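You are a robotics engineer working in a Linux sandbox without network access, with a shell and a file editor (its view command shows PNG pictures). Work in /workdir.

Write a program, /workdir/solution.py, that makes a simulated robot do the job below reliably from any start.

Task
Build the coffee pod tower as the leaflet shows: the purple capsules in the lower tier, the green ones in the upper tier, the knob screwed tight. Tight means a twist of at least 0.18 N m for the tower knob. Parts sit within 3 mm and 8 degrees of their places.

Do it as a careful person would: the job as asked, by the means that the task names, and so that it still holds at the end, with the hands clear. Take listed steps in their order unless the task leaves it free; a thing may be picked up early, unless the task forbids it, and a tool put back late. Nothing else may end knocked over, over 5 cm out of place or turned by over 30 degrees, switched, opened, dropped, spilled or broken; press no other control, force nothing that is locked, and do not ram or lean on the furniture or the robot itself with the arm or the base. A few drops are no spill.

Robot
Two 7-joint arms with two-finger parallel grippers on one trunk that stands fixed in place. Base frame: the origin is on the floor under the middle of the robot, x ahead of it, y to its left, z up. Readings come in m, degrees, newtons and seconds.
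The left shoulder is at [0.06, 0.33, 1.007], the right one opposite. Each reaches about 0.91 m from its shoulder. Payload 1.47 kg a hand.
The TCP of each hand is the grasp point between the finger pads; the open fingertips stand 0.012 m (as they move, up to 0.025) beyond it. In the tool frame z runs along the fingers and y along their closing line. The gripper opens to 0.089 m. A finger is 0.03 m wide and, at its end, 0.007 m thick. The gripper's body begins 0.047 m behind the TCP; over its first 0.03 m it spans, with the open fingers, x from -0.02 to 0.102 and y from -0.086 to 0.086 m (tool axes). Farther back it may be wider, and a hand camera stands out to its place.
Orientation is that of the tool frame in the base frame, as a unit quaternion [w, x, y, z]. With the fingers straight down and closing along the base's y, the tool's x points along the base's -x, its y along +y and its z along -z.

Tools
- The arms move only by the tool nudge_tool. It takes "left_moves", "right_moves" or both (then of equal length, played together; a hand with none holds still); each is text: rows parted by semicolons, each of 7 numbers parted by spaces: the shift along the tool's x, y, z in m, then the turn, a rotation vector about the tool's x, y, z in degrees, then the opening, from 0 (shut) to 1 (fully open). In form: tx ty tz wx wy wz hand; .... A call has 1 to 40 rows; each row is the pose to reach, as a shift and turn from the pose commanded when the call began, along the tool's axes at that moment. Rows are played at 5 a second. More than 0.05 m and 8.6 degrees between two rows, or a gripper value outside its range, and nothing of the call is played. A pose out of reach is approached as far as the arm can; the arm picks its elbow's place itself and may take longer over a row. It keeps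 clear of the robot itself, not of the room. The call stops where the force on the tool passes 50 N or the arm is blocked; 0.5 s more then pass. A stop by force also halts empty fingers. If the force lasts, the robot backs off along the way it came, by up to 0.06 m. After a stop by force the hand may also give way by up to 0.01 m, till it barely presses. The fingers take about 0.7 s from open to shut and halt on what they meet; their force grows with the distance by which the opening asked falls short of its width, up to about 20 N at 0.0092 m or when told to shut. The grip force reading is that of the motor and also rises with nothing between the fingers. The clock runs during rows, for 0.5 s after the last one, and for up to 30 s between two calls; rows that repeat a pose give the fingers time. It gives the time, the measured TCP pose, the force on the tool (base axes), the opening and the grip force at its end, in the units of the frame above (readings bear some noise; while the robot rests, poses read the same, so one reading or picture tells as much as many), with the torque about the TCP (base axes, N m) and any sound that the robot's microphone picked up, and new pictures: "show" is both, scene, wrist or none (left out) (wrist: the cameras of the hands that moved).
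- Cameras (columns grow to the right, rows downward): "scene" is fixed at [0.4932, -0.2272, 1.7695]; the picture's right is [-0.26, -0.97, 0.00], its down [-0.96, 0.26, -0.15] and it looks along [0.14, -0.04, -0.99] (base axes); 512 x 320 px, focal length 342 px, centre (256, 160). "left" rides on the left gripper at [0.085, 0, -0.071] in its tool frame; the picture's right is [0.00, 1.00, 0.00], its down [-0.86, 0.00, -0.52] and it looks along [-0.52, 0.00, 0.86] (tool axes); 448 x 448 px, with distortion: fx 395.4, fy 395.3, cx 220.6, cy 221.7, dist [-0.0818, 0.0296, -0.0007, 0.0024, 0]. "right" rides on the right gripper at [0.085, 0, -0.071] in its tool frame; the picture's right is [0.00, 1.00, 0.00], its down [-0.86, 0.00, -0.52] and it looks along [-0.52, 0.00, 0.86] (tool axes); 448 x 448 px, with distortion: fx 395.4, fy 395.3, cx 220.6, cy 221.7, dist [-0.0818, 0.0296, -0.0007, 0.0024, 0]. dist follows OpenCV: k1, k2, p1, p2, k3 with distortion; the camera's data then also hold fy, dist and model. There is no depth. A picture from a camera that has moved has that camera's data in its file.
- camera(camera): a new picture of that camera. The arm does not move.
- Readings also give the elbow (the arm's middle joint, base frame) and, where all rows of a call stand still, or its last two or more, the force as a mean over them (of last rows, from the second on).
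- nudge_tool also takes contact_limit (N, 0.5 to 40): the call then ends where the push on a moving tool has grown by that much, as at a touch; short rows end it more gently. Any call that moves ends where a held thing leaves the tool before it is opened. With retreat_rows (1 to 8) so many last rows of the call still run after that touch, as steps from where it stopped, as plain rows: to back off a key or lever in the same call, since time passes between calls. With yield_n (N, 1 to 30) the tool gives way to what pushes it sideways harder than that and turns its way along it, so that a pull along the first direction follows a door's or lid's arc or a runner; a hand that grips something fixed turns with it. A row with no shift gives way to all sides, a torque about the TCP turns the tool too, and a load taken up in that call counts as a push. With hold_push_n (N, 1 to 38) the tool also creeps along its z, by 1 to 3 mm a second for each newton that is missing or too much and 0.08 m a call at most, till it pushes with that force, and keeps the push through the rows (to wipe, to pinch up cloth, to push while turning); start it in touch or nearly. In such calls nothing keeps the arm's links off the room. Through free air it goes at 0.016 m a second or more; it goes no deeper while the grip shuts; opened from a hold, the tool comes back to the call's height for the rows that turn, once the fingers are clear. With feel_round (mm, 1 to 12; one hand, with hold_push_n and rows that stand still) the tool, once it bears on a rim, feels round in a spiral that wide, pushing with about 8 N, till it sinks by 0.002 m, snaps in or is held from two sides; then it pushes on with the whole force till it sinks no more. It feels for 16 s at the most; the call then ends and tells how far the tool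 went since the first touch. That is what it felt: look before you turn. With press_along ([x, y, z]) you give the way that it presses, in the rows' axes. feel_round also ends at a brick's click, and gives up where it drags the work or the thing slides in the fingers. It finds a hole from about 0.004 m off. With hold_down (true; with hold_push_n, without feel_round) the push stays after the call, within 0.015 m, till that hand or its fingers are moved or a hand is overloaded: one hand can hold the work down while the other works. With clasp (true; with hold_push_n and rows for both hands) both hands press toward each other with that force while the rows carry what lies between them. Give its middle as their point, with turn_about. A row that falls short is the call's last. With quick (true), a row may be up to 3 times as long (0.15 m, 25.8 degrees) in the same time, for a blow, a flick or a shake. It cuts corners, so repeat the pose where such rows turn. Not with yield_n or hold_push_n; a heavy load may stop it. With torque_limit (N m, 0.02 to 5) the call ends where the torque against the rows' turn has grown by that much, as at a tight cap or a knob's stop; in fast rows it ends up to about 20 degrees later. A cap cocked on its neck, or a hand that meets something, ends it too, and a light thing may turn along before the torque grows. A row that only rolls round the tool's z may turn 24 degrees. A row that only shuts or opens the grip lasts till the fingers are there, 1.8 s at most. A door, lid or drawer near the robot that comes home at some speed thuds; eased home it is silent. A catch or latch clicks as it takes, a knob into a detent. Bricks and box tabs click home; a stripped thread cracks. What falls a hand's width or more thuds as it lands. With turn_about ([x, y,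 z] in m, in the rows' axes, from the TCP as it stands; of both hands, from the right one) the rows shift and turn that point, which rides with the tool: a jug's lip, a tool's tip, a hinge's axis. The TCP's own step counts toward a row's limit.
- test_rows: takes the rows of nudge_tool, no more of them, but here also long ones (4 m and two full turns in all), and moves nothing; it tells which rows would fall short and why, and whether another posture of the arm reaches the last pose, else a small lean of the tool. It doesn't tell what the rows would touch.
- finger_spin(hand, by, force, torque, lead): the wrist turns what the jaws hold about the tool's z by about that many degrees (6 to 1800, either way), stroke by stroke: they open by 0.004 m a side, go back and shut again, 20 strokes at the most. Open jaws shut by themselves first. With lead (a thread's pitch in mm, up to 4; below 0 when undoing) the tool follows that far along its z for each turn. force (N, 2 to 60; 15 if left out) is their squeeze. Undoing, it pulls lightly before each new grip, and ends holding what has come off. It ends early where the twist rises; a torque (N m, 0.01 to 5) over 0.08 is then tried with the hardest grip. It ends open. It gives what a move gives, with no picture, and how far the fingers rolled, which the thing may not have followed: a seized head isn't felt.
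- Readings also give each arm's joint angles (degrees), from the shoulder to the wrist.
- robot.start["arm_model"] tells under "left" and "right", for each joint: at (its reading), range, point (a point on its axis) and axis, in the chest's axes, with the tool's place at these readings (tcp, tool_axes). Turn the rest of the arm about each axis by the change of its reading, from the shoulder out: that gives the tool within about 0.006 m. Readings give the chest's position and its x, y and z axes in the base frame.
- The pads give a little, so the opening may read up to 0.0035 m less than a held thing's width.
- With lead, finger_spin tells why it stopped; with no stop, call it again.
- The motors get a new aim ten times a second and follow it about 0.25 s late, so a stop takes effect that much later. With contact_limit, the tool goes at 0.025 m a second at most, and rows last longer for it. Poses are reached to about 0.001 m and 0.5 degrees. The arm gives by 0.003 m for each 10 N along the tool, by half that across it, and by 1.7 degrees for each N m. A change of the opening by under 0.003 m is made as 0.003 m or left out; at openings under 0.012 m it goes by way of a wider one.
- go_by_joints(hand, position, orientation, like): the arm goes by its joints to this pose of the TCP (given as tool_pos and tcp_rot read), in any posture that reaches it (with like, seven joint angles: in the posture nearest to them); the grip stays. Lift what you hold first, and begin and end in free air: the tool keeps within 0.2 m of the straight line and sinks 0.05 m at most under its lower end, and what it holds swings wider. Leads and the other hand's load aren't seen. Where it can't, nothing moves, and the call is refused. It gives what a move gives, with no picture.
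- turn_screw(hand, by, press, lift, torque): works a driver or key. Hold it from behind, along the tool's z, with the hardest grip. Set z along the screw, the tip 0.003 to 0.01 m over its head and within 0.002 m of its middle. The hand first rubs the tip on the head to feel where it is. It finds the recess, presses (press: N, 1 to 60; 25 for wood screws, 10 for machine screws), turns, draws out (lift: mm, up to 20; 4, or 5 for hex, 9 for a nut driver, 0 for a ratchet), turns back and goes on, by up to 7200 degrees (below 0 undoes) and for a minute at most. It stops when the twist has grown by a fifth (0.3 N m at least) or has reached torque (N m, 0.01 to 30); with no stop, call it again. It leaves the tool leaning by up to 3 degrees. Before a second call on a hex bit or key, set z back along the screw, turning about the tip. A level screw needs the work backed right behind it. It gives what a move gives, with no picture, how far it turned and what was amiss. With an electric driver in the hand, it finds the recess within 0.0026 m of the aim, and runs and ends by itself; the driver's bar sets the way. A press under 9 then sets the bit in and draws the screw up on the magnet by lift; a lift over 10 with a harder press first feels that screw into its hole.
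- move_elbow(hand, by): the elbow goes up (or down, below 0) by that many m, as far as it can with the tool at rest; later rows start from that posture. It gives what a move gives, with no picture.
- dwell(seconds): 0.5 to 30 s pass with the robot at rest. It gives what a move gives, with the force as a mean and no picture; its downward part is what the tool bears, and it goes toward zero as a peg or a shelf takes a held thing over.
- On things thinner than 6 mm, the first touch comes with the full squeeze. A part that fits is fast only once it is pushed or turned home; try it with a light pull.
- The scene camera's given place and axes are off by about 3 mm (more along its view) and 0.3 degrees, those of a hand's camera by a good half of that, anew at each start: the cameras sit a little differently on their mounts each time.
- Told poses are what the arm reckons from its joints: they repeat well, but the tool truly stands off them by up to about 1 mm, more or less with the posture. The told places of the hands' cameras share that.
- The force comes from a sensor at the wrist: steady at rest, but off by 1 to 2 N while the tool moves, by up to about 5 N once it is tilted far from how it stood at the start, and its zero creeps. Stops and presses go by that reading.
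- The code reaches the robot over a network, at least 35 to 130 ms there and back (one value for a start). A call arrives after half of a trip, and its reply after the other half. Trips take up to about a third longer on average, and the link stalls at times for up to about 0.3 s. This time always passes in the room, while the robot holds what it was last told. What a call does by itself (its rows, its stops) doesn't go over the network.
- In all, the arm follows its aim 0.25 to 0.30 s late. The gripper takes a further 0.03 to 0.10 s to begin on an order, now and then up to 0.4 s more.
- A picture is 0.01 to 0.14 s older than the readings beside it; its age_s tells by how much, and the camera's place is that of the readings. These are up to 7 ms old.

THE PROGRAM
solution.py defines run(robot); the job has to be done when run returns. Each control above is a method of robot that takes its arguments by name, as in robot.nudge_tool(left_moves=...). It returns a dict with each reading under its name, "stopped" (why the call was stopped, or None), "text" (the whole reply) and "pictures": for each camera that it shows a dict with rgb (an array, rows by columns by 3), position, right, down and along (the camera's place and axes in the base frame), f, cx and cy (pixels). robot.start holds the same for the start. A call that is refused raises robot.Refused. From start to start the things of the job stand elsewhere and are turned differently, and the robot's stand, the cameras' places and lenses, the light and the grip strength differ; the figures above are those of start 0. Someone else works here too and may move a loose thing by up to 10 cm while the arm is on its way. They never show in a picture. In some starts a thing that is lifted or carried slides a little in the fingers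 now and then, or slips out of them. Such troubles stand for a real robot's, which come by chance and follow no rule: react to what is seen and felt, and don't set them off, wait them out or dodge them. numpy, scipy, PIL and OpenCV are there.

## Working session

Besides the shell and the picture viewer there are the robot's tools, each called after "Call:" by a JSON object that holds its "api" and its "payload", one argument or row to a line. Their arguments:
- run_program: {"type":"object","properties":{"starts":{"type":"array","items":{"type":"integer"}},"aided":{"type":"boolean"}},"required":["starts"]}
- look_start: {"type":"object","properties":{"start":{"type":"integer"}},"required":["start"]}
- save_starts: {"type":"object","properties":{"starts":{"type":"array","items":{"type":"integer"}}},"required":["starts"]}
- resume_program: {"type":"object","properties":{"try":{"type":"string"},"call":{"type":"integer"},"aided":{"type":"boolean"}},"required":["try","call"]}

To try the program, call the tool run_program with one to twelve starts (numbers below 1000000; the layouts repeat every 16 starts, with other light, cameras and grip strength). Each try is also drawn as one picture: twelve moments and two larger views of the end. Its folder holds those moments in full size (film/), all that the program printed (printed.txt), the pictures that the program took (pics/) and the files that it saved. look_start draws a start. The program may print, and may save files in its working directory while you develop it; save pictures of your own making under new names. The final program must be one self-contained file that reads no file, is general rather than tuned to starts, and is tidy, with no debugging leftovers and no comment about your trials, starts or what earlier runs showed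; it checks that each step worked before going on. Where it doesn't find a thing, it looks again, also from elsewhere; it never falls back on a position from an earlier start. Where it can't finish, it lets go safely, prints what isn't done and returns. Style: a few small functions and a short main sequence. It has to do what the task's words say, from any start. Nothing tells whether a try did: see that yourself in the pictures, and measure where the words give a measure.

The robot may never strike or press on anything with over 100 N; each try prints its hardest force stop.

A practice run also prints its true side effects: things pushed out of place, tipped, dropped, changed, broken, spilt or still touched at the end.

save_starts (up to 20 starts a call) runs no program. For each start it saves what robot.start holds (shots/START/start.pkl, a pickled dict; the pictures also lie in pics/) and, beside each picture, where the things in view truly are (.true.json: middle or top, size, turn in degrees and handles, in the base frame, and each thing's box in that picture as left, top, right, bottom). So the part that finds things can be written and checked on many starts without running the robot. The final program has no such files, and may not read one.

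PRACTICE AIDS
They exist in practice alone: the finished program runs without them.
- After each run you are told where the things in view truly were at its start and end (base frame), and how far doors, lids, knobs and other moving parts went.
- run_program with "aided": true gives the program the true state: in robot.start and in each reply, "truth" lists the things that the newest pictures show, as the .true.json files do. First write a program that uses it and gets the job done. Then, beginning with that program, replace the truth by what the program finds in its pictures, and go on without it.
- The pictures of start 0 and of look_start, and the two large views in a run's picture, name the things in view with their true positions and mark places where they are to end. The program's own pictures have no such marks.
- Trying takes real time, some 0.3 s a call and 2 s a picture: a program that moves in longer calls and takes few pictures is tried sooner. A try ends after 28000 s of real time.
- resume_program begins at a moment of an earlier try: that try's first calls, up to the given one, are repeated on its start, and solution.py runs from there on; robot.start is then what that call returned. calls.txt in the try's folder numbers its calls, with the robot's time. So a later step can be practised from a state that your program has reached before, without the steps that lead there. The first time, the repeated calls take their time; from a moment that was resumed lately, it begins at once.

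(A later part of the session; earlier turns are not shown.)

```bash
cd /workdir && cat src/f_job.py
```

```text
# ---------------------------------------------------------------- looking

VIEWPOINTS = np.array([(0.42, -0.25, 1.1, -70, 40), (0.58, -0.25, 1.1, -40, 45), (0.62, -0.15, 1.1, 0, 40),
                       (0.58, 0.02, 1.1, 20, 35), (0.42, 0.02, 1.1, 30, 31), (0.42, -0.18, 1.1, 0, 31)])
ELSEWHERE = np.array([(0, 0, 0, 0, 0), (-0.02, 0.02, 0.03, -10, 4), (-0.02, 0, 0.04, 8, 2)])
MOUNT_SPREAD = (0.002, 0.002, 0.002, 0.2, 0.2, 0.2)
NUDGED = changes((0, -0.016, 0.016), (0, -0.016, 0.016), yaw=(0, 18, -18, 36, -36))
PUSHED = np.r_[NUDGED, changes(np.arange(-6, 7) * 0.017, np.arange(-6, 7) * 0.017)]


def look_from(arm, scene, hands):
    arm.opening = FULL_OPENING
    travel(arm, scene, above(hands[0], max(hands[0, 2], TRAVEL)))
    views = []
    for hand in hands:
        arm.move(hand)
        views.append(View(arm))
    return views


def look_round(arm, scene, base, z):
    away = base.pose[:2, 3] - arm.shoulder[:2]
    place = arm.shoulder[:2] + unit(away) * min(np.linalg.norm(away), REACH)
    return look_from(arm, scene, np.array([(*place, z, heading(away) + turn, 0) for turn in (-100, -35, 30, 95)]))


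def find_base(arm, scene, views):
    """Measures the base and its post from all round, and with them the camera's place on the hand."""
    places = [place for _, place in candidates(views, BASE)[:3]] + [base.pose for base in scene.tower.values()]
    if not places:
        raise Failed("the base is not to be seen")
    arm.mount, sliding = np.eye(4), (0.01, 0.01, 0, 0, 0, 0)
    base = max((settle(views, BASE, place) for place in places), key=lambda thing: thing.support)
    base, = fit(views, [base], base.pose, sliding, mount_spread=MOUNT_SPREAD)
    close = look_round(arm, scene, base, 0.89)
    base, = fit(views + close, [base], base.pose, sliding, mount_spread=MOUNT_SPREAD)
    turns = changes(yaw=range(0, 90, 15))
    base, = search(close, [base], base.pose, turns, (0.001, 0.001, 0, 0, 0, 10), reaches=(3, 3, 2, 2))
    base, = fit(views + close, [base], base.pose, (0.01, 0.01, 0, 0, 0, 5), (3, 3, 2, 2), MOUNT_SPREAD)
    log("  base", base.pose[:3, 3], heading(base.pose[:3, 0]), base.support, "mount", arm.mount[:3, 3] * 1000, [round(fit([view], [base], base.pose, (0,) * 6, (3,))[0].support, 2) for view in close])
    if min(fit([view], [base], base.pose, (0,) * 6, (3,))[0].support for view in close) < 0.3:
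        raise Failed("the base is not where it was seen")
    post, = fit(close, [Thing(POST, base.pose)], base.pose, (0.001, 0.001, 0.002, 1, 1, 10), (3,) * 8)
    log("  post", heading(post.pose[:3, 0]))
    scene.tower = {0: Thing(BASE, frame(base.pose[:3, 3], heading(post.pose[:3, 0]) * UP))}


def see_tower(views, tower, starts=NUDGED):
    """The tower's parts where the views show them, should it have slid or turned."""
    spread = (0.005, 0.005, 0, 0, 0, 2 if len(tower) > 1 else 0)
    parts = search(views, tower.values(), tower[0].pose, starts, spread, 0.45, reaches=FAR)
    log("  tower shift", (parts[0].pose - tower[0].pose)[:2, 3] * 1000, "%.1f" % wrap(heading(parts[0].pose[:3, 0]) - heading(tower[0].pose[:3, 0])), "%.2f" % parts[0].support)
    if parts[0].support < 0.33:
        raise Failed("the tower is no longer where it was")
    return dict(zip(tower, parts))


def review(arm, scene):
    """Looks whether the parts on the top tier, and the next part, sit in their places; one stuck above counts as loose."""
    views = look_round(arm, scene, scene.tower[0], TRAVEL + 0.02)
    scene.tower, scene.loose = see_tower(views, scene.tower, PUSHED), []
    top = UPPER_TIER if UPPER_TIER in scene.tower else 1
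    for number in [number for number in scene.tower if number > top] + scene.missing[:1]:
        kind, seat = PLAN[number][0], scene.seats(number)[0]
        starts = changes(z=np.r_[0, -0.007, -0.004, np.arange(0.006, 0.87 - seat[2, 3], 0.007)])
        part, = search(views, [Thing(kind, seat)], seat, starts, (0.003, 0.003, 0.003, 0, 0, 3), 0.65)
        log("  review", number, (part.pose - seat)[:3, 3] * 1000, "%.2f" % part.support)
        scene.tower.pop(number, None)
        if part.support > 0.55 and distance(part.pose, seat) < 0.004 and part.pose[2, 3] < seat[2, 3] + 0.004:
            scene.tower[number] = Thing(kind, part.pose if kind is KNOB else seat)
        elif part.support > 0.55:
            scene.loose.append(part)


def survey(arm, scene, attempt):
    """Looks over the whole table, from other places at each attempt."""
    views = look_from(arm, scene, VIEWPOINTS + ELSEWHERE[attempt % len(ELSEWHERE)])
    if len(scene.tower) < 2:
        scene.wall = find_wall(views)
        find_base(arm, scene, views)
    if attempt:
        review(arm, scene)
    scene.take_stock(views)
    log("  stock", scene.wall, [(t.kind.name[:3], *np.round(t.middle[:2, 3] * 1000).astype(int).tolist(), round(float(t.pose[2, 2])), round(float(t.support), 2)) for t in scene.fixtures + scene.loose])


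def see_again(arm, part):
    """Looks closely at a part before it is taken; tells whether it rests the way it was thought to."""
    views, kind, before = [View(arm)], part.kind, part.pose
    starts = changes((0, -0.01, 0.01), (0, -0.01, 0.01), yaw=(0, -20, 20) if part.lies else kind.guesses)
    seen, = search(views, [part], part.middle, starts, enough=0.8, reaches=FAR)
    if seen.support < 0.6:
        place = frame((*moved(before, UP * kind.heart)[0, :2], TABLE))
        seen = max(seen, settle(views, kind, place, FAR), key=lambda thing: thing.support)
    log("  pick look", part.kind.name, seen.pose[:3, 3], "shift", (seen.pose - part.pose)[:2, 3] * 1000, "%.2f" % seen.support)
    if seen.support < 0.45:
        raise Failed(f"the {kind.name} is no longer where it was")
    part.pose = seen.pose
    return abs(seen.pose[2, 2] - before[2, 2]) < 0.5


def see_in_hand(arm):
    """Looks how the held part sits in the fingers."""
    view, kind, hold = View(arm), arm.held.kind, arm.held.pose
    pivot = arm.tool @ frame(hold[:3, 3] + hold[:3, 2] * kind.hold, (0, np.degrees(np.arctan2(hold[0, 2], hold[2, 2])), 0))
    starts = changes(x=(0, -0.007, 0.007), z=(0, -0.007, 0.007), pitch=(0, -15, 15))
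    seen, = search([view], [Thing(kind, arm.tool @ hold)], pivot, starts, (0.004, 0.0007, 0.004, 0, 5, 4), 0.55)
    change = np.linalg.inv(pivot) @ seen.pose @ np.linalg.inv(view.tool @ hold) @ pivot
    log("  in hand", change[:3, 3] * 1000, rotation_vector(change[:3, :3]), "%.2f" % seen.support)
    if seen.support < 0.35:
        raise Failed(f"the {kind.name} sits askew in the fingers")
    arm.held.pose, view.hidden = np.linalg.inv(arm.tool) @ seen.pose, seen.solids
    return view


def check_seated(arm, scene, number, seat):
    """Looks whether the part sits in its place, and counts it to the tower."""
    view = View(arm)
    tower = see_tower([view], {**scene.tower, number: Thing(PLAN[number][0], seat)})
    part = tower[number]
    seen, = fit([view], [part], part.pose, (0.003, 0.003, 0, 0, 0, 4))
    log("  seated", (seen.pose - part.pose)[:2, 3] * 1000, "%.1f" % wrap(heading(seen.pose[:3, 0]) - heading(part.pose[:3, 0])), "%.2f" % seen.support)
    if seen.support < 0.35 or distance(seen.pose, part.pose) > 0.0035:
        raise Failed(f"the {part.kind.name} does not sit in its place")
    part.pose[:3, :3], scene.tower = seen.pose[:3, :3], tower


# ---------------------------------------------------------------- handling

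def lower(arm, z, limit=3):
    """Goes straight down to a height, or to a touch, and tells how far it stays above that height."""
    if arm.hand[2] > z + 0.0001:
        arm.play(steps(arm.hand, [above(arm.hand, z)], max(0.004, (arm.hand[2] - z) / 39)), contact_limit=limit)
    return arm.hand[2] - z


def squeeze(arm, part, width):
    arm.grip(width - (0.006 if part.kind.solids is CAPSULE and part.pose[2, 2] > -0.7 else 0.012))
    if not arm.grips or arm.width > width + 0.011:
        raise Failed(f"the fingers missed the {part.kind.name}")


def check_grip(arm):
    if not arm.grips:
        raise Failed(f"the {arm.held.kind.name} has left the fingers")


def pick(arm, scene, part, way, goals):
    """Takes the part so that it can go to one of the goals; tells whether that plan stood up to a close look."""
    width, before = span(part, way), frame()
    for _ in range(6):
        grasp = choose_grasp(arm, scene, part, way, goals)
        if grasp is None:
            return False
        arm.opening = width + CLEARANCE
        if (abs(grasp - arm.hand) > (0.008, 0.008, 1, 6, 6)).any():
            travel(arm, scene, above(grasp))
        arm.move(grasp + 0.05 * RISE)
        if distance(part.pose, before) < 0.004:
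            break
        before = part.pose
        if not see_again(arm, part):
            return False
    else:
        raise Failed(f"the {part.kind.name} cannot be made out")
    log("  grasp", grasp)
    if lower(arm, grasp[2]) > 0.003 and lower(arm, grasp[2]) > 0.003:
        raise Failed(f"the hand met something on its way to the {part.kind.name}")
    squeeze(arm, part, width)
    scene.loose.remove(part)
    arm.held, arm.grasp = Thing(part.kind, np.linalg.inv(tool_frame(grasp)) @ part.pose), grasp
    return True


def hand_at(arm, goal):
    """The hand pose that has the held part at the goal."""
    return hands_for(arm, goal @ np.linalg.inv(arm.held.pose))


def bring(arm, scene, goals):
    """Carries the held part over the best of the goals, and gives that one's index."""
    index = choose_goal(arm, scene, goals)
    travel(arm, scene, above(hand_at(arm, goals[index])))
    check_grip(arm)
    return index


def approach(arm, scene, goal):
    """Brings the held part to just over what lies under the goal; gives the hand's height at the goal."""
    hand = hand_at(arm, goal)
    beneath = look_up(grown(scene.heights(), arm.held.kind.radius), goal[:3, 3])
    log("  place", hand)
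    arm.move(above(hand))
    arm.move(hand + RISE * (max(beneath - goal[2, 3], 0) + 0.012), stride=0.005, contact_limit=5)
    return hand[2]


def let_go(arm):
    arm.held = None
    if arm.grips:
        arm.grip(arm.width + CLEARANCE)
    if arm.hand[2] < TRAVEL - 0.01:
        arm.play([arm.hand + 0.035 * RISE])
    arm.move(above(arm.hand, max(arm.hand[2], TRAVEL)))


def put_down(arm, scene, part, goals):
    part.pose = goals[bring(arm, scene, goals)]
    if part.stands:
        see_in_hand(arm)
    lower(arm, approach(arm, scene, part.pose) - 0.002, 1.5)
    check_grip(arm)
    let_go(arm)
    scene.loose.append(part)


def insert(arm, z, tolerance, turns):
    """Lowers the held part into its seat, feeling for the way in at these turns; tells whether it got there."""
    yaw, gap = arm.hand[3], lower(arm, z - 0.001)
    for turn in turns:
        log("  gap", gap - 0.001)
        if gap < tolerance or not arm.grips:
            break
        if turn:
            arm.play(steps(arm.hand, [np.array([*arm.hand[:3] + 0.003 * UP, yaw + turn, arm.hand[4]])]))
        arm.roll([0] * 5, hold_push_n=4, feel_round=2, press_along=(-arm.tool[2, :3]).tolist())
        gap = lower(arm, z - 0.001)
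    check_grip(arm)
    return -0.005 < gap < tolerance


def park(arm, scene):
    """Puts back what the hand holds and takes it out of the way."""
    if arm.held and arm.grips:
        travel(arm, scene, above(arm.grasp))
        lower(arm, arm.grasp[2], 4)
    let_go(arm)
    travel(arm, scene, np.array([0.40, 0.42 if arm.side == "left" else -0.26, 1.08, 0, 0]))


# ---------------------------------------------------------------- getting parts ready

def way_to_use(part):
    if not part.stands:
        return TIPPING if part.lies else FLIPPING
    return PLUMB if part.kind is KNOB else FROM_ABOVE


def ways_to_shift(part):
    return (ACROSS, ENDWISE) if part.lies else (FROM_ABOVE,)


def shift_aside(arms, scene, part):
    """Moves a part that is hard to take to an easy place, with the other arm if need be."""
    for users, way in product((arms[:1], arms), ways_to_shift(part)):
        arm, goals = users[-1], easy_goals(users, scene, part, part.pose, way_to_use(part))
        if choose_grasp(arm, scene, part, way, goals) is not None:
            for idle in users[:-1]:
                park(idle, scene)
            if pick(arm, scene, part, way, goals):
                put_down(arm, scene, part, goals)
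            for helper in users[1:]:
                park(helper, scene)
            return
    raise Failed(f"neither hand can take the {part.kind.name}")


def shift_base(arm, scene, goal):
    """Carries the bare base by its post, just off the table."""
    base = scene.tower.pop(0)
    scene.loose.append(base)
    if not pick(arm, scene, base, SQUARE, goal[None]):
        raise Failed("the hand cannot take the base")
    hand = hand_at(arm, goal)
    arm.play([arm.hand + 0.008 * RISE])
    arm.move(hand + 0.008 * RISE, stride=0.005, contact_limit=5)
    lower(arm, hand[2] - 0.002)
    let_go(arm)


def make_room(arms, scene):
    """Moves away the parts that the finished tower would hem in."""
    future = scene.finished()
    future.loose = []
    for part in [part for part in scene.loose if part.kind is not TIER]:
        merits = (rate(arms[0], future, grasps(arms[0], part, way), span(part, way)).max() for way in ways_to_shift(part))
        if distance(part.pose, scene.tower[0].pose) < 0.18 and max(merits) < 0.25:
            shift_aside(arms, scene, part)


def fetch(arms, scene, part, seats):
    """Takes the part upright; first turns it from its head to its side and from there to its foot, if need be."""
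    for _ in range(7):
        arm, way, goals = arms[0], way_to_use(part), seats
        if not part.stands:
            tipped = Thing(part.kind, frame(TABLE * UP) @ (np.eye(4) if part.lies else part.kind.on_side))
            goals = easy_goals([arm], scene, part, tipped.pose, way_to_use(tipped))
            goals = (goals[:, None] @ YAWS[::36 if part.lies else 3]).reshape(-1, 4, 4)
        if choose_grasp(arm, scene, part, way, goals) is None:
            shift_aside(arms, scene, part)
        elif pick(arm, scene, part, way, goals):
            if part.stands:
                return
            put_down(arm, scene, part, goals)
    raise Failed(f"the {part.kind.name} cannot be taken upright")


def add_part(arms, scene, number):
    arm, kind = arms[0], PLAN[number][0]
    log("STEP", kind.name)
    if number == UPPER_TIER:
        make_room(arms, scene)
    parts = [part for part in scene.loose if part.kind is kind]
    if not parts:
        raise Failed(f"no {kind.name} is to be seen")
    part = min(parts, key=lambda part: (not part.stands, distance(part.pose, scene.tower[0].pose)))
    fetch(arms, scene, part, scene.seats(number))
    index = bring(arm, scene, scene.seats(number))
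    scene.tower = see_tower([see_in_hand(arm)], scene.tower)
    seat = scene.seats(number)[index]
    if kind is KNOB:
        start_thread(arm, scene, seat)
    elif not insert(arm, approach(arm, scene, seat), 0.010, (0, 0, 5, -5)):
        raise Failed(f"the {kind.name} does not go into its place")
    let_go(arm)
    check_seated(arm, scene, number, seat)


# ---------------------------------------------------------------- the knob

TIGHT = 0.18


def start_thread(arm, scene, seat):
    """Sets the held knob on the stud and turns it till a light pull no longer lifts it."""
    seat = seat @ frame(turn=(heading(seat[:3, 3] - arm.shoulder) + 60 - hand_at(arm, seat)[3]) * UP)
    travel(arm, scene, above(hand_at(arm, seat)))
    for _ in range(2):
        z, free = approach(arm, scene, seat), arm.push
        insert(arm, z, 0.0025, (0,))
        arm.roll([0, 0, *range(12, 157, 12)], hold_push_n=3, yield_n=1)
        log("  turned", arm.hand, arm.push - free)
        for _ in range(12):
            arm.roll([0, 0], -0.001)
            if arm.push < free - 2:
                log("  pulled", arm.hand, arm.push - free)
                return
        check_grip(arm)
    raise Failed("the knob does not catch the thread")


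def stroke(arm, start, knob, turns, limit, **options):
    """Turns the knob, bearing down so that the tower stays, and rolls back open; gives the twist that it met."""
    free = arm.twist
    squeeze(arm, knob, KNOB.width)
    stopped = arm.roll([0, 0, *turns], hold_push_n=3, torque_limit=limit, **options)
    twist = limit if "torque" in (stopped or "") else arm.twist - free
    arm.grip(KNOB.width + CLEARANCE)
    arm.roll(np.linspace(0, arm.hand[3] - start[3], 12), arm.hand[2] - start[2])
    return twist


def screw_tight(arm, scene):
    """Runs the knob down in long strokes; wherever it resists, a slow stroke follows to tighten it."""
    log("STEP screw")
    knob, axis = scene.tower[LAST], scene.tower[UPPER_TIER].pose[:3, 3]
    start = np.array([*axis + 0.087 * UP, heading(axis - arm.shoulder) + 110, 0])
    arm.opening = KNOB.width + CLEARANCE
    travel(arm, scene, above(start))
    arm.move(above(start))
    if lower(arm, start[2]) > 0.003:
        raise Failed("the hand met something on its way to the knob")
    for _ in range(16):
        resists = stroke(arm, start, knob, range(24, 241, 24), 0.08, yield_n=1) >= 0.08
        if resists and stroke(arm, start, knob, range(2, 41, 2), 1.75 * TIGHT) > 1.2 * TIGHT:
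            return let_go(arm)
    raise Failed("the knob does not get tight")


# ---------------------------------------------------------------- the job

ATTEMPTS = 10


def build(arms, scene, attempt):
    """Goes on with the tower from how things stand now."""
    if attempt:
        park(arms[0], scene)
    park(arms[1], scene)
    survey(arms[0], scene, attempt)
    if len(scene.tower) == 1 and (site := scene.site(arms[0])) is not None:
        shift_base(arms[0], scene, site)
        survey(arms[0], scene, attempt)
    for number in scene.missing:
        add_part(arms, scene, number)
    screw_tight(arms[0], scene)
    review(arms[0], scene)
    if scene.missing:
        raise Failed("not all parts have stayed in their places")
    if scene.tower[LAST].pose[2, 3] > scene.tower[UPPER_TIER].pose[2, 3] + TIER.height + 0.003:
        raise Failed("the knob is not down on the upper tier")


def run(robot):
    arms, scene = (Arm(robot, "right"), Arm(robot, "left")), Scene()
    for attempt in range(ATTEMPTS):
        try:
            build(arms, scene, attempt)
            print("The tower is built and its knob is tight.")
            break
        except (Failed, robot.Refused) as failure:
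            log("FAILED", failure)
            print(f"Held up: {failure}.")
    else:
        undone = [f"placing part {number} ({PLAN[number][0].name})" for number in scene.missing] + ["tightening the knob"]
        print(f"Not done: {', '.join(undone)}.")
    for arm in arms:
        try:
            park(arm, scene)
        except (Failed, robot.Refused):
            arm.grip(arm.width + CLEARANCE)
```

```bash
cd /workdir && cat src/a_head.py src/b_hand.py src/b_parts.py src/b_sight.py
```

```text
"""Builds the coffee pod tower. Lengths are in metres, angles in degrees.

A hand pose is (x, y, z, yaw, lean): yaw is the side to which its camera stands out, and lean
swings the fingers from straight down toward that side. A part's pose is a 4 x 4 matrix whose
origin is the middle of the face that the part stands on.
"""
from copy import copy
from dataclasses import dataclass, replace
from itertools import product

import cv2
import numpy as np
from scipy import ndimage
from scipy.spatial.transform import Rotation

TABLE = 0.74
TRAVEL = 0.94
REACH = 0.68  # how far from its shoulder a hand still hangs plumb over the tower
FULL_OPENING = 0.089
SWING = 38
UP = np.array([0.0, 0.0, 1.0])
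RISE = np.array([0.0, 0.0, 1.0, 0.0, 0.0])


class Failed(Exception):
    """A step did not work."""


# ---------------------------------------------------------------- geometry

def rotation(vector):
    vector = np.radians(vector)
    return Rotation.from_rotvec(vector.reshape(-1, 3)).as_matrix().reshape(*vector.shape, 3)


def rotation_vector(matrix):
    vector = Rotation.from_matrix(matrix.reshape(-1, 3, 3)).as_rotvec(degrees=True)
    return vector.reshape(matrix.shape[:-1])


def frame(position=(0, 0, 0), turn=(0, 0, 0)):
    position, turn = np.broadcast_arrays(position, turn)
    pose = np.zeros((*position.shape[:-1], 4, 4))
    pose[..., :3, :3], pose[..., :3, 3], pose[..., 3, 3] = rotation(turn), position, 1
    return pose


def moved(pose, points):
    return points @ np.swapaxes(pose[..., :3, :3], -1, -2) + pose[..., None, :3, 3]


def tool_frame(hand):
    hand = np.asarray(hand, float)
    return (frame(hand[..., :3], hand[..., 3:4] * UP) @ frame(turn=(180, 0, 0))
            @ frame(turn=hand[..., 4:5] * (0, 1, 0)))


def hand_pose(tool, near_yaw):
    yaw = near_yaw + wrap(heading(tool[..., :3, 1]) + 90 - near_yaw)
    lean = np.where(abs(tool[..., 2, 1]) < 0.15, np.degrees(np.arctan2(tool[..., 2, 0], -tool[..., 2, 2])), 180)
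    return np.concatenate([tool[..., :3, 3], np.stack([yaw, lean], -1)], -1)


def changes(x=0, y=0, z=0, pitch=0, yaw=0):
    """Frames for all combinations of these shifts and turns."""
    grid = np.array(list(product(*map(np.atleast_1d, (x, y, z, 0, pitch, yaw)))), float)
    return frame(grid[:, :3], grid[:, 3:])


def unit(vector):
    return vector / (np.linalg.norm(vector, axis=-1, keepdims=True) + 1e-12)


def heading(vector):
    return np.degrees(np.arctan2(vector[..., 1], vector[..., 0]))


def wrap(angle, period=360):
    return (angle + period / 2) % period - period / 2


def distance(a, b):
    return np.linalg.norm(a[..., :2, 3] - b[..., :2, 3], axis=-1)


def steps(start, corners, stride=0.04, turn=8.0):
    """Hand poses along straight lines through the corners."""
    path = []
    for end in corners:
        change = end - start
        count = max(np.linalg.norm(change[..., :3], axis=-1).max() / stride,
                    np.linalg.norm(change[..., 3:], axis=-1).max() / turn)
        if count > 1e-6:
            path += [start + change * k / np.ceil(count) for k in range(1, int(np.ceil(count)) + 1)]
        start = end
    return path


def fingertip(width):
    """How far the fingertips stand beyond the TCP."""
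    return np.interp(width, (0.03, 0.05, 0.062, 0.089), (0.025, 0.023, 0.0207, 0.013))


def hand_boxes(width):
    """The hand at an opening, as boxes in the tool's frame; the first six are its fingers."""
    gap, tip, knuckle = width * 500, fingertip(width) * 1000, 54 + width * 370
    fingers = [((-15, 15), (gap, gap + 7), (tip - 12, tip)), ((-15, 15), (gap, gap + 11), (tip - 30, tip - 12)),
               ((-15, 15), (gap, gap + 24), (tip - 60, tip - 30))]
    boxes = [(x, np.multiply(y, side), z) for x, y, z in fingers for side in (-1, 1)]
    boxes += [((-16, 16), (-knuckle, knuckle), (-80, -45)), ((-22, 22), (-52, 52), (-80, -45)),
              ((-38, 38), (-52, 52), (-180, -80)), ((-58, -34), (-18, 18), (-120, -80)),
              ((70, 112), (-17, 17), (-102, -61)), ((37, 75), (-10, 10), (-125, -90))]
    return [box("", *sides)[1] for sides in boxes]


def hand_points(width):
    """Points all over the hand's surface."""
    points = []
    for corners in hand_boxes(width):
        low, high = corners.min(axis=0), corners.max(axis=0)
        grid = np.stack(np.meshgrid(*map(np.linspace, low, high, ((high - low) / 0.009).astype(int) + 2)), -1)
        points.append(grid[((grid == low) | (grid == high)).any(axis=-1)])
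    return np.vstack(points)

# ---------------------------------------------------------------- the things, as convex solids

# The colour step from outside a solid to inside it; a step of zero stands for any change.
STEPS = {"dark": (-0.6, -0.6, -0.6), "light": (0.6, 0.6, 0.6), "rim": (-0.6, -0.6, -0.6),
         "body": (0, 0, 0), "face": (0, 0, 0), "hole": (0, 0, 0), "metal": (0, 0, 0)}


def lathe(tone, *rings, at=(0, 0), sides=32):
    """A solid from (half width, height) rings, in millimetres."""
    angles = (np.arange(sides) + 0.5) * 2 * np.pi / sides
    circle = np.c_[np.cos(angles), np.sin(angles)] * (np.sqrt(2) if sides == 4 else 1.003)
    return tone, np.vstack([np.c_[circle * radius + at, np.full(sides, z)] for radius, z in rings]) / 1000


def box(tone, x, y, z, turn=0):
    corners = np.stack(np.meshgrid(x, y, z), -1).reshape(-1, 3) / 1000
    return tone, corners @ rotation(turn * UP).T


CUPS = 52.7 * np.array([(1, 1), (-1, 1), (-1, -1), (1, -1)]) / np.sqrt(2)
CAPSULE = [lathe("body", (17.5, 0), (22, 43)), lathe("face", (25, 45)),
           lathe("light", (21.6, 45)), lathe("dark", (20.2, 45))]


@dataclass(eq=False)
class Kind:
    name: str
    solids: list
    colour: str           # the layer of a picture in which it stands out ...
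    pattern: list         # ... as these flat solids, each with its value
    level: float          # ... at this height over the table
    turns: tuple = (0,)   # turns of the pattern to try
    guesses: tuple = (0,)  # further turns from which to fit the outline
    width: float = 0.0    # between the fingers
    hold: float = 0.0     # where on its axis they hold it
    lying: tuple = ()     # on its side: the height of its origin and the rise of its axis
    heart: float = 0.0    # where on its axis its colour is centred

    @property
    def height(self):
        return max(corners[:, 2].max() for _, corners in self.solids)

    @property
    def radius(self):
        return max(np.hypot(*corners.T[:2]).max() for _, corners in self.solids)

    @property
    def on_side(self):
        return frame((-self.heart, 0, self.lying[0]), (0, 90 - self.lying[1], 0))


BASE = Kind("base", [lathe("body", (58, 0), (58, 13.5)), lathe("face", (58, 13.5)),
                     *[lathe("metal", (5, low), (5, high), sides=4) for low, high in ((13.5, 44), (44, 76), (76, 104))],
                     lathe("light", (5, 104), (3.3, 106.3), sides=4),
                     lathe("metal", (4.1, 106.3), (4.1, 115.3), (3.2, 117.5)), lathe("light", (3.2, 117.5))],
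            "red", [lathe(0, (68, 0)), lathe(1, (58, 0))], 0.014, (0,), (0,), 0.010, 0.092)
POST = replace(BASE, solids=BASE.solids[2:])
TIER = Kind("tier", [*[box("dark", (-40, 40), (-6, 6), (0, 6), turn) for turn in (45, 135)],
                     *[lathe("dark", (23.6, 0), (24.2, 16), at=cup) for cup in CUPS],
                     *[lathe("rim", (21, 16), at=cup) for cup in CUPS],
                     lathe("dark", (11, 0), (11, 30)), lathe("face", (10.8, 30)), lathe("hole", (5.4, 30), sides=4)],
            "grey", [lathe(0, (80, 0)), lathe(-1, (14, 0)), *[lathe(-1, (23, 0), at=cup) for cup in CUPS]], 0.012,
            tuple(range(0, 90, 10)), (0,), 0.022, 0.027)
SPACER = Kind("spacer", [lathe("metal", (11, 0), (11, 32)), lathe("face", (11, 32)), lathe("hole", (5.5, 32), sides=4)],
              "blue", [lathe(0, (24, 0)), lathe(-1, (12, 0))], 0.022, (0,), (0, 30, 60), 0.022, 0.032, (0.011, 0), 0.016)
KNOB = Kind("knob", [lathe("metal", (8.3, 0), (8.3, 22.6)), lathe("body", (9.3, 22.6), (14.3, 27), (14.3, 39), (12, 43)),
                     lathe("face", (12, 43))],
            "brown", [lathe(0, (26, 0)), lathe(1, (13, 0))], 0.022, (0,), (0,), 0.030, 0.035, (0.015, 0), 0.030)
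PURPLE, GREEN = (Kind(f"{colour} capsule", CAPSULE, colour, [lathe(0, (35, 0)), lathe(1, (25, 0))], 0.040,
                      (0,), (0,), 0.050, 0.041, (0.0183, 9.5), 0.022) for colour in ("purple", "green"))
LEAFLET = Kind("leaflet", [("light", np.array([(z * 0.7 + back, y, z) for y in (-0.21, 0.21) for back in (0, 0.003)
                                               for z in (low, low + 0.0265)])) for low in np.arange(10) * 0.0265],
               "red", [box(0, (-12, 12), (-250, 250), 0), box(1, (0, 12), (-210, 210), 0)], 0.004, tuple(range(-30, 31, 2)))
FEEDER = Kind("label feeder", [box("dark", (-23, 95), (-60, 60), (0, 75)), box("light", (-47, 47), (-47, 47), (75,))],
              "red", [box(0, (-54, 102), (-66, 66), 0), box(-1, (-23, 95), (-60, 60), 0), box(1, (-47, 47), (-47, 47), 0)],
              0.075, tuple(range(0, 360, 10)), (0, 90, 180, 270))

# By its number in the order of building: each part, the part that it rests on (the base is 0), and where on that (mm).
PLAN = dict(enumerate([(TIER, 0, (0, 0, 14)), *[(PURPLE, 1, (*cup, 3)) for cup in CUPS], (SPACER, 1, (0, 0, 30)),
                       (TIER, 6, (0, 0, 32)), *[(GREEN, 7, (*cup, 3)) for cup in CUPS], (KNOB, 7, (0, 0, 38))], 1))
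UPPER_TIER, LAST = 7, 12


@dataclass(eq=False)
class Thing:
    kind: Kind
    pose: np.ndarray
    support: float = 0.0  # the share of its outline that the pictures bear out

    @property
    def solids(self):
        return [(tone, moved(self.pose, corners)) for tone, corners in self.kind.solids]

    @property
    def middle(self):
        return frame(self.pose[:3, 3] + self.pose[:3, 2] * self.kind.height / 2)

    @property
    def stands(self):
        return self.pose[2, 2] > 0.7

    @property
    def lies(self):
        return abs(self.pose[2, 2]) < 0.7


# ---------------------------------------------------------------- seeing

CELL = 0.002
MAP_CORNER, MAP_SHAPE = np.array([0.1, -0.8]), (550, 750)
MAP_PLACES = MAP_CORNER + np.stack(np.indices(MAP_SHAPE), -1) * CELL
NEAR, FAR = (10, 7, 5, 3, 3), (24, 24, 16, 16, 10, 7, 5, 3, 3)  # how many pixels off a fit looks for edges, round by round


def cells(points):
    """Places on the table map, as (column, row)."""
    return ((points[..., :2] - MAP_CORNER) / CELL)[..., ::-1]


def paint(canvas, pixels, value):
    hull = cv2.convexHull(np.round(pixels * 16).astype(np.int32))
    return cv2.fillConvexPoly(canvas, hull, float(value), shift=4)


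class View:
    """A new picture from a hand's camera, freed of distortion."""

    def __init__(self, arm):
        picture = arm.robot.camera(camera=arm.side)["pictures"][arm.side]
        self.arm, self.tool, self.gap = arm, arm.tool, arm.width / 2
        self.told = np.eye(4)
        self.told[:3] = np.array([picture[key] for key in ("right", "down", "along", "position")]).T
        self.lens = np.array([[picture["f"], 0, picture["cx"]], [0, picture["fy"], picture["cy"]], [0, 0, 1]])
        rgb = cv2.undistort(picture["rgb"].astype(np.float32), self.lens, np.array(picture["dist"]))
        self.rgb = cv2.GaussianBlur(rgb, (0, 0), 0.8)
        self.free = np.ones(rgb.shape[:2], np.uint8)
        for corners in hand_boxes(arm.width)[:6]:
            paint(self.free, self.project(moved(self.tool, corners)), 0)
        self.free = cv2.erode(self.free, np.ones((7, 7)), borderValue=0)
        self.hidden = []

    @property
    def camera(self):
        return self.told @ self.arm.mount

    def project(self, points, motion=np.eye(4), slip=np.eye(4)):
        pixels = moved(np.linalg.inv(self.camera @ slip) @ motion, points) @ self.lens.T
        return pixels[..., :2] / np.maximum(pixels[..., 2:], 0.01)

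    def layer(self, colour):
        red, green, blue = np.log(self.rgb + 25).transpose(2, 0, 1)
        if colour in ("red", "grey"):
            light = red if colour == "red" else green
            return light - np.median(light[self.free > 0])
        tints = {"purple": np.minimum(red, blue) - green, "green": green - np.maximum(red, blue),
                 "brown": np.minimum(red - green, (red - blue) / 2), "blue": (blue - red) / 2}
        return np.clip(tints[colour], 0, 0.25) * 3


def table_map(views, colour, level):
    """The mean of the views' layers, laid on a level plane; and where any of them shows it."""
    total, count = np.zeros((2, *MAP_SHAPE), np.float32)
    plane = np.array([[0, CELL, MAP_CORNER[0]], [CELL, 0, MAP_CORNER[1]], [0, 0, TABLE + level], [0, 0, 1]])
    for view in views:
        warp = view.lens @ (np.linalg.inv(view.camera) @ plane)[:3]
        seen = cv2.warpPerspective(np.dstack([view.layer(colour) * view.free, view.free]), warp, MAP_SHAPE[::-1],
                                   flags=cv2.INTER_LINEAR | cv2.WARP_INVERSE_MAP)
        total += seen[..., 0]
        count += seen[..., 1]
    return total / np.maximum(count, 1), count > 0


def back_to_front(view, things):
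    """The solids of things with a common axis, in the order in which they hide each other."""
    axis = things[0].pose[:3, 2]
    solids = sorted((solid for thing in things for solid in thing.solids), key=lambda s: round((s[1] @ axis).mean(), 6))
    return solids if (view.camera[:3, 3] - solids[-1][1][0]) @ axis > 0 else solids[::-1]


def outline(view, solids):
    """Points on the visible edges of the solids, with their normals in the picture and their colour steps."""
    edges, hulls = [], []
    for index, (tone, corners) in enumerate(solids + view.hidden):
        pixels = view.project(corners)
        first = cv2.convexHull(pixels.astype(np.float32), returnPoints=False)[:, 0]
        second = np.roll(first, -1)
        sides = pixels[second] - pixels[first]
        normals = unit(sides[:, ::-1] * (1, -1))
        hulls.append((index, tone, pixels[first], normals))
        if index < len(solids):
            ends = np.r_[0, np.cumsum(np.linalg.norm(sides, axis=1))]
            side, share = np.divmod(np.interp(np.arange(1, ends[-1], max(3, ends[-1] / 150)), ends, range(len(ends))), 1)
            side = side.astype(int)
            points = corners[first[side]] + (corners[second[side]] - corners[first[side]]) * share[:, None]
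            edges.append((points, normals[side], np.full(len(side), index), np.full(len(side), tone, "U8")))
    points, normals, owners, tones = map(np.concatenate, zip(*edges))
    pixels = view.project(points)
    inside = ((pixels > 6) & (pixels < np.array(view.free.shape[::-1]) - 7)).all(axis=1)
    between = abs(moved(np.linalg.inv(view.tool), points)[:, 1]) < view.gap + 0.002
    keep = inside & (between | (view.free[tuple((pixels * inside[:, None]).astype(int).T[::-1])] > 0))
    for index, tone, corners, outward in hulls:
        depth = (pixels @ outward.T - (corners * outward).sum(axis=1)).max(axis=1)
        keep &= (depth > 0.7) | (owners == index) | ((owners > index) & (tones != tone))
    return points[keep], normals[keep], np.array([STEPS[tone] for tone in tones[keep]]).reshape(-1, 3)


def find_edges(view, pixels, normals, steps, reach):
    """How far along each normal the picture has such an edge, and how strong that is."""
    offsets = np.arange(-reach - 1, reach + 1.1, 0.5)
    places = (pixels[:, None] + normals[:, None] * offsets[:, None]).astype(np.float32)
    profile = cv2.remap(view.rgb, places, None, cv2.INTER_LINEAR, borderMode=cv2.BORDER_REPLICATE)
    change, offsets = (profile[:, :-4] - profile[:, 4:]) / 2, offsets[2:-2]
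    strength = np.where(steps.any(axis=1)[:, None], (change * steps[:, None]).sum(-1), np.linalg.norm(change, axis=-1))
    peaks = (strength >= np.roll(strength, 1, 1)) & (strength >= np.roll(strength, -1, 1)) & (abs(offsets) < reach)
    best = (peaks * np.sqrt(np.maximum(strength, 0)) * (1 - 0.6 * (offsets / reach) ** 2)).argmax(axis=1)
    before, peak, after = (strength[np.arange(len(best)), (best + k) % len(offsets)] for k in (-1, 0, 1))
    shift = 0.25 * (after - before) / np.maximum(2 * peak - before - after, 1e-3)
    return offsets[best] + np.clip(shift, -0.25, 0.25), np.clip(peak / 3 - 0.5, 0, 1) * (best > 0)


def fit(views, things, pivot, spread, reaches=NEAR, mount_spread=(0,) * 6):
    """Shifts and turns the things together till their outlines lie on the pictures' edges.

    spread is the expected error along and about the pivot's axes. With mount_spread, the camera's
    place on its hand is corrected too.
    """
    spread, change = np.r_[spread, mount_spread], np.zeros(12)
    scenes = [(view, back_to_front(view, things)) for view in views]
    for reach in reaches:
        trials = (change + np.vstack([np.zeros(12), np.eye(12) / 100])) * spread
        nudges = frame(trials[:, 6:9], trials[:, 9:])
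        motions = pivot @ frame(trials[:, :3], trials[:, 3:6]) @ np.linalg.inv(pivot)
        found = [(np.zeros((1, 12)), [0], [0])]
        for view, solids in scenes:
            seen_as = view.camera @ np.linalg.inv(view.camera @ nudges[0]) @ motions[0]
            points, normals, steps = outline(view, [(tone, moved(seen_as, corners)) for tone, corners in solids])
            if len(points) > 10:
                pixels = view.project(moved(np.linalg.inv(seen_as), points), motions, nudges)
                found.append((((pixels[1:] - pixels[0]) * normals).sum(-1).T * 100,
                              *find_edges(view, pixels[0], normals, steps, reach)))
        slopes, misses, weights = map(np.concatenate, zip(*found))
        step = np.zeros(12)
        for _ in range(4):
            left = misses - slopes @ step
            weighted = slopes.T * weights / (1 + (3 * left / reach) ** 2) ** 2 * min(1, 100 / len(weights))
            step = np.linalg.solve(weighted @ slopes + np.eye(12), weighted @ misses - change)
        change += step
    change *= spread
    views[0].arm.mount = views[0].arm.mount @ frame(change[6:9], change[9:])
    motion = pivot @ frame(change[:3], change[3:6]) @ np.linalg.inv(pivot)
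    support = (weights * np.exp(-(left / 1.5) ** 2)).sum() / max(len(weights), 40)
    return [Thing(thing.kind, motion @ thing.pose, support) for thing in things]


def search(views, things, pivot, starts, spread=(0.01, 0.01, 0, 0, 0, 20), enough=1.0, **options):
    """The best fit of the things, begun from each of these changes about the pivot till one is good enough."""
    fits = []
    for start in pivot @ starts:
        guess = [Thing(thing.kind, start @ np.linalg.inv(pivot) @ thing.pose) for thing in things]
        fits.append(fit(views, guess, start, spread, **options))
        if fits[-1][0].support > enough:
            break
    return max(fits, key=lambda fitted: fitted[0].support)


def candidates(views, kind, allowed=True):
    """The places, with a turn, where the table map looks most like the kind's pattern."""
    layer, seen = table_map(views, kind.colour, kind.level)
    layer += 0.04 * (-1.0) ** np.add.outer(*map(np.arange, MAP_SHAPE)).astype(np.float32)
    scores = []
    for turn in kind.turns:
        shapes = [(value, (corners @ rotation(turn * UP).T)[:, 1::-1] / CELL) for value, corners in kind.pattern]
        half = int(abs(shapes[0][1]).max()) + 1
        pattern, mask = np.zeros((2, 2 * half + 1, 2 * half + 1), np.float32)
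        for value, pixels in shapes:
            paint(pattern, pixels + half, value)
            paint(mask, pixels + half, 1)
        mask /= mask.sum()
        pattern = (pattern - (pattern * mask).sum()) * mask
        variance = cv2.filter2D(layer ** 2, -1, mask) - cv2.filter2D(layer, -1, mask) ** 2
        scores.append(cv2.filter2D(layer, -1, pattern) / np.sqrt(variance * (pattern ** 2 / (mask + 1e-9)).sum()) * seen)
    score = np.max(scores, axis=0) * allowed
    peaks = np.argwhere((score == ndimage.maximum_filter(score, 21)) & (score > 0.3))
    peaks = sorted(map(tuple, peaks), key=lambda peak: -score[peak])
    return [(score[peak], frame((*MAP_PLACES[peak], TABLE), UP * kind.turns[np.argmax([each[peak] for each in scores])]))
            for peak in peaks]
```

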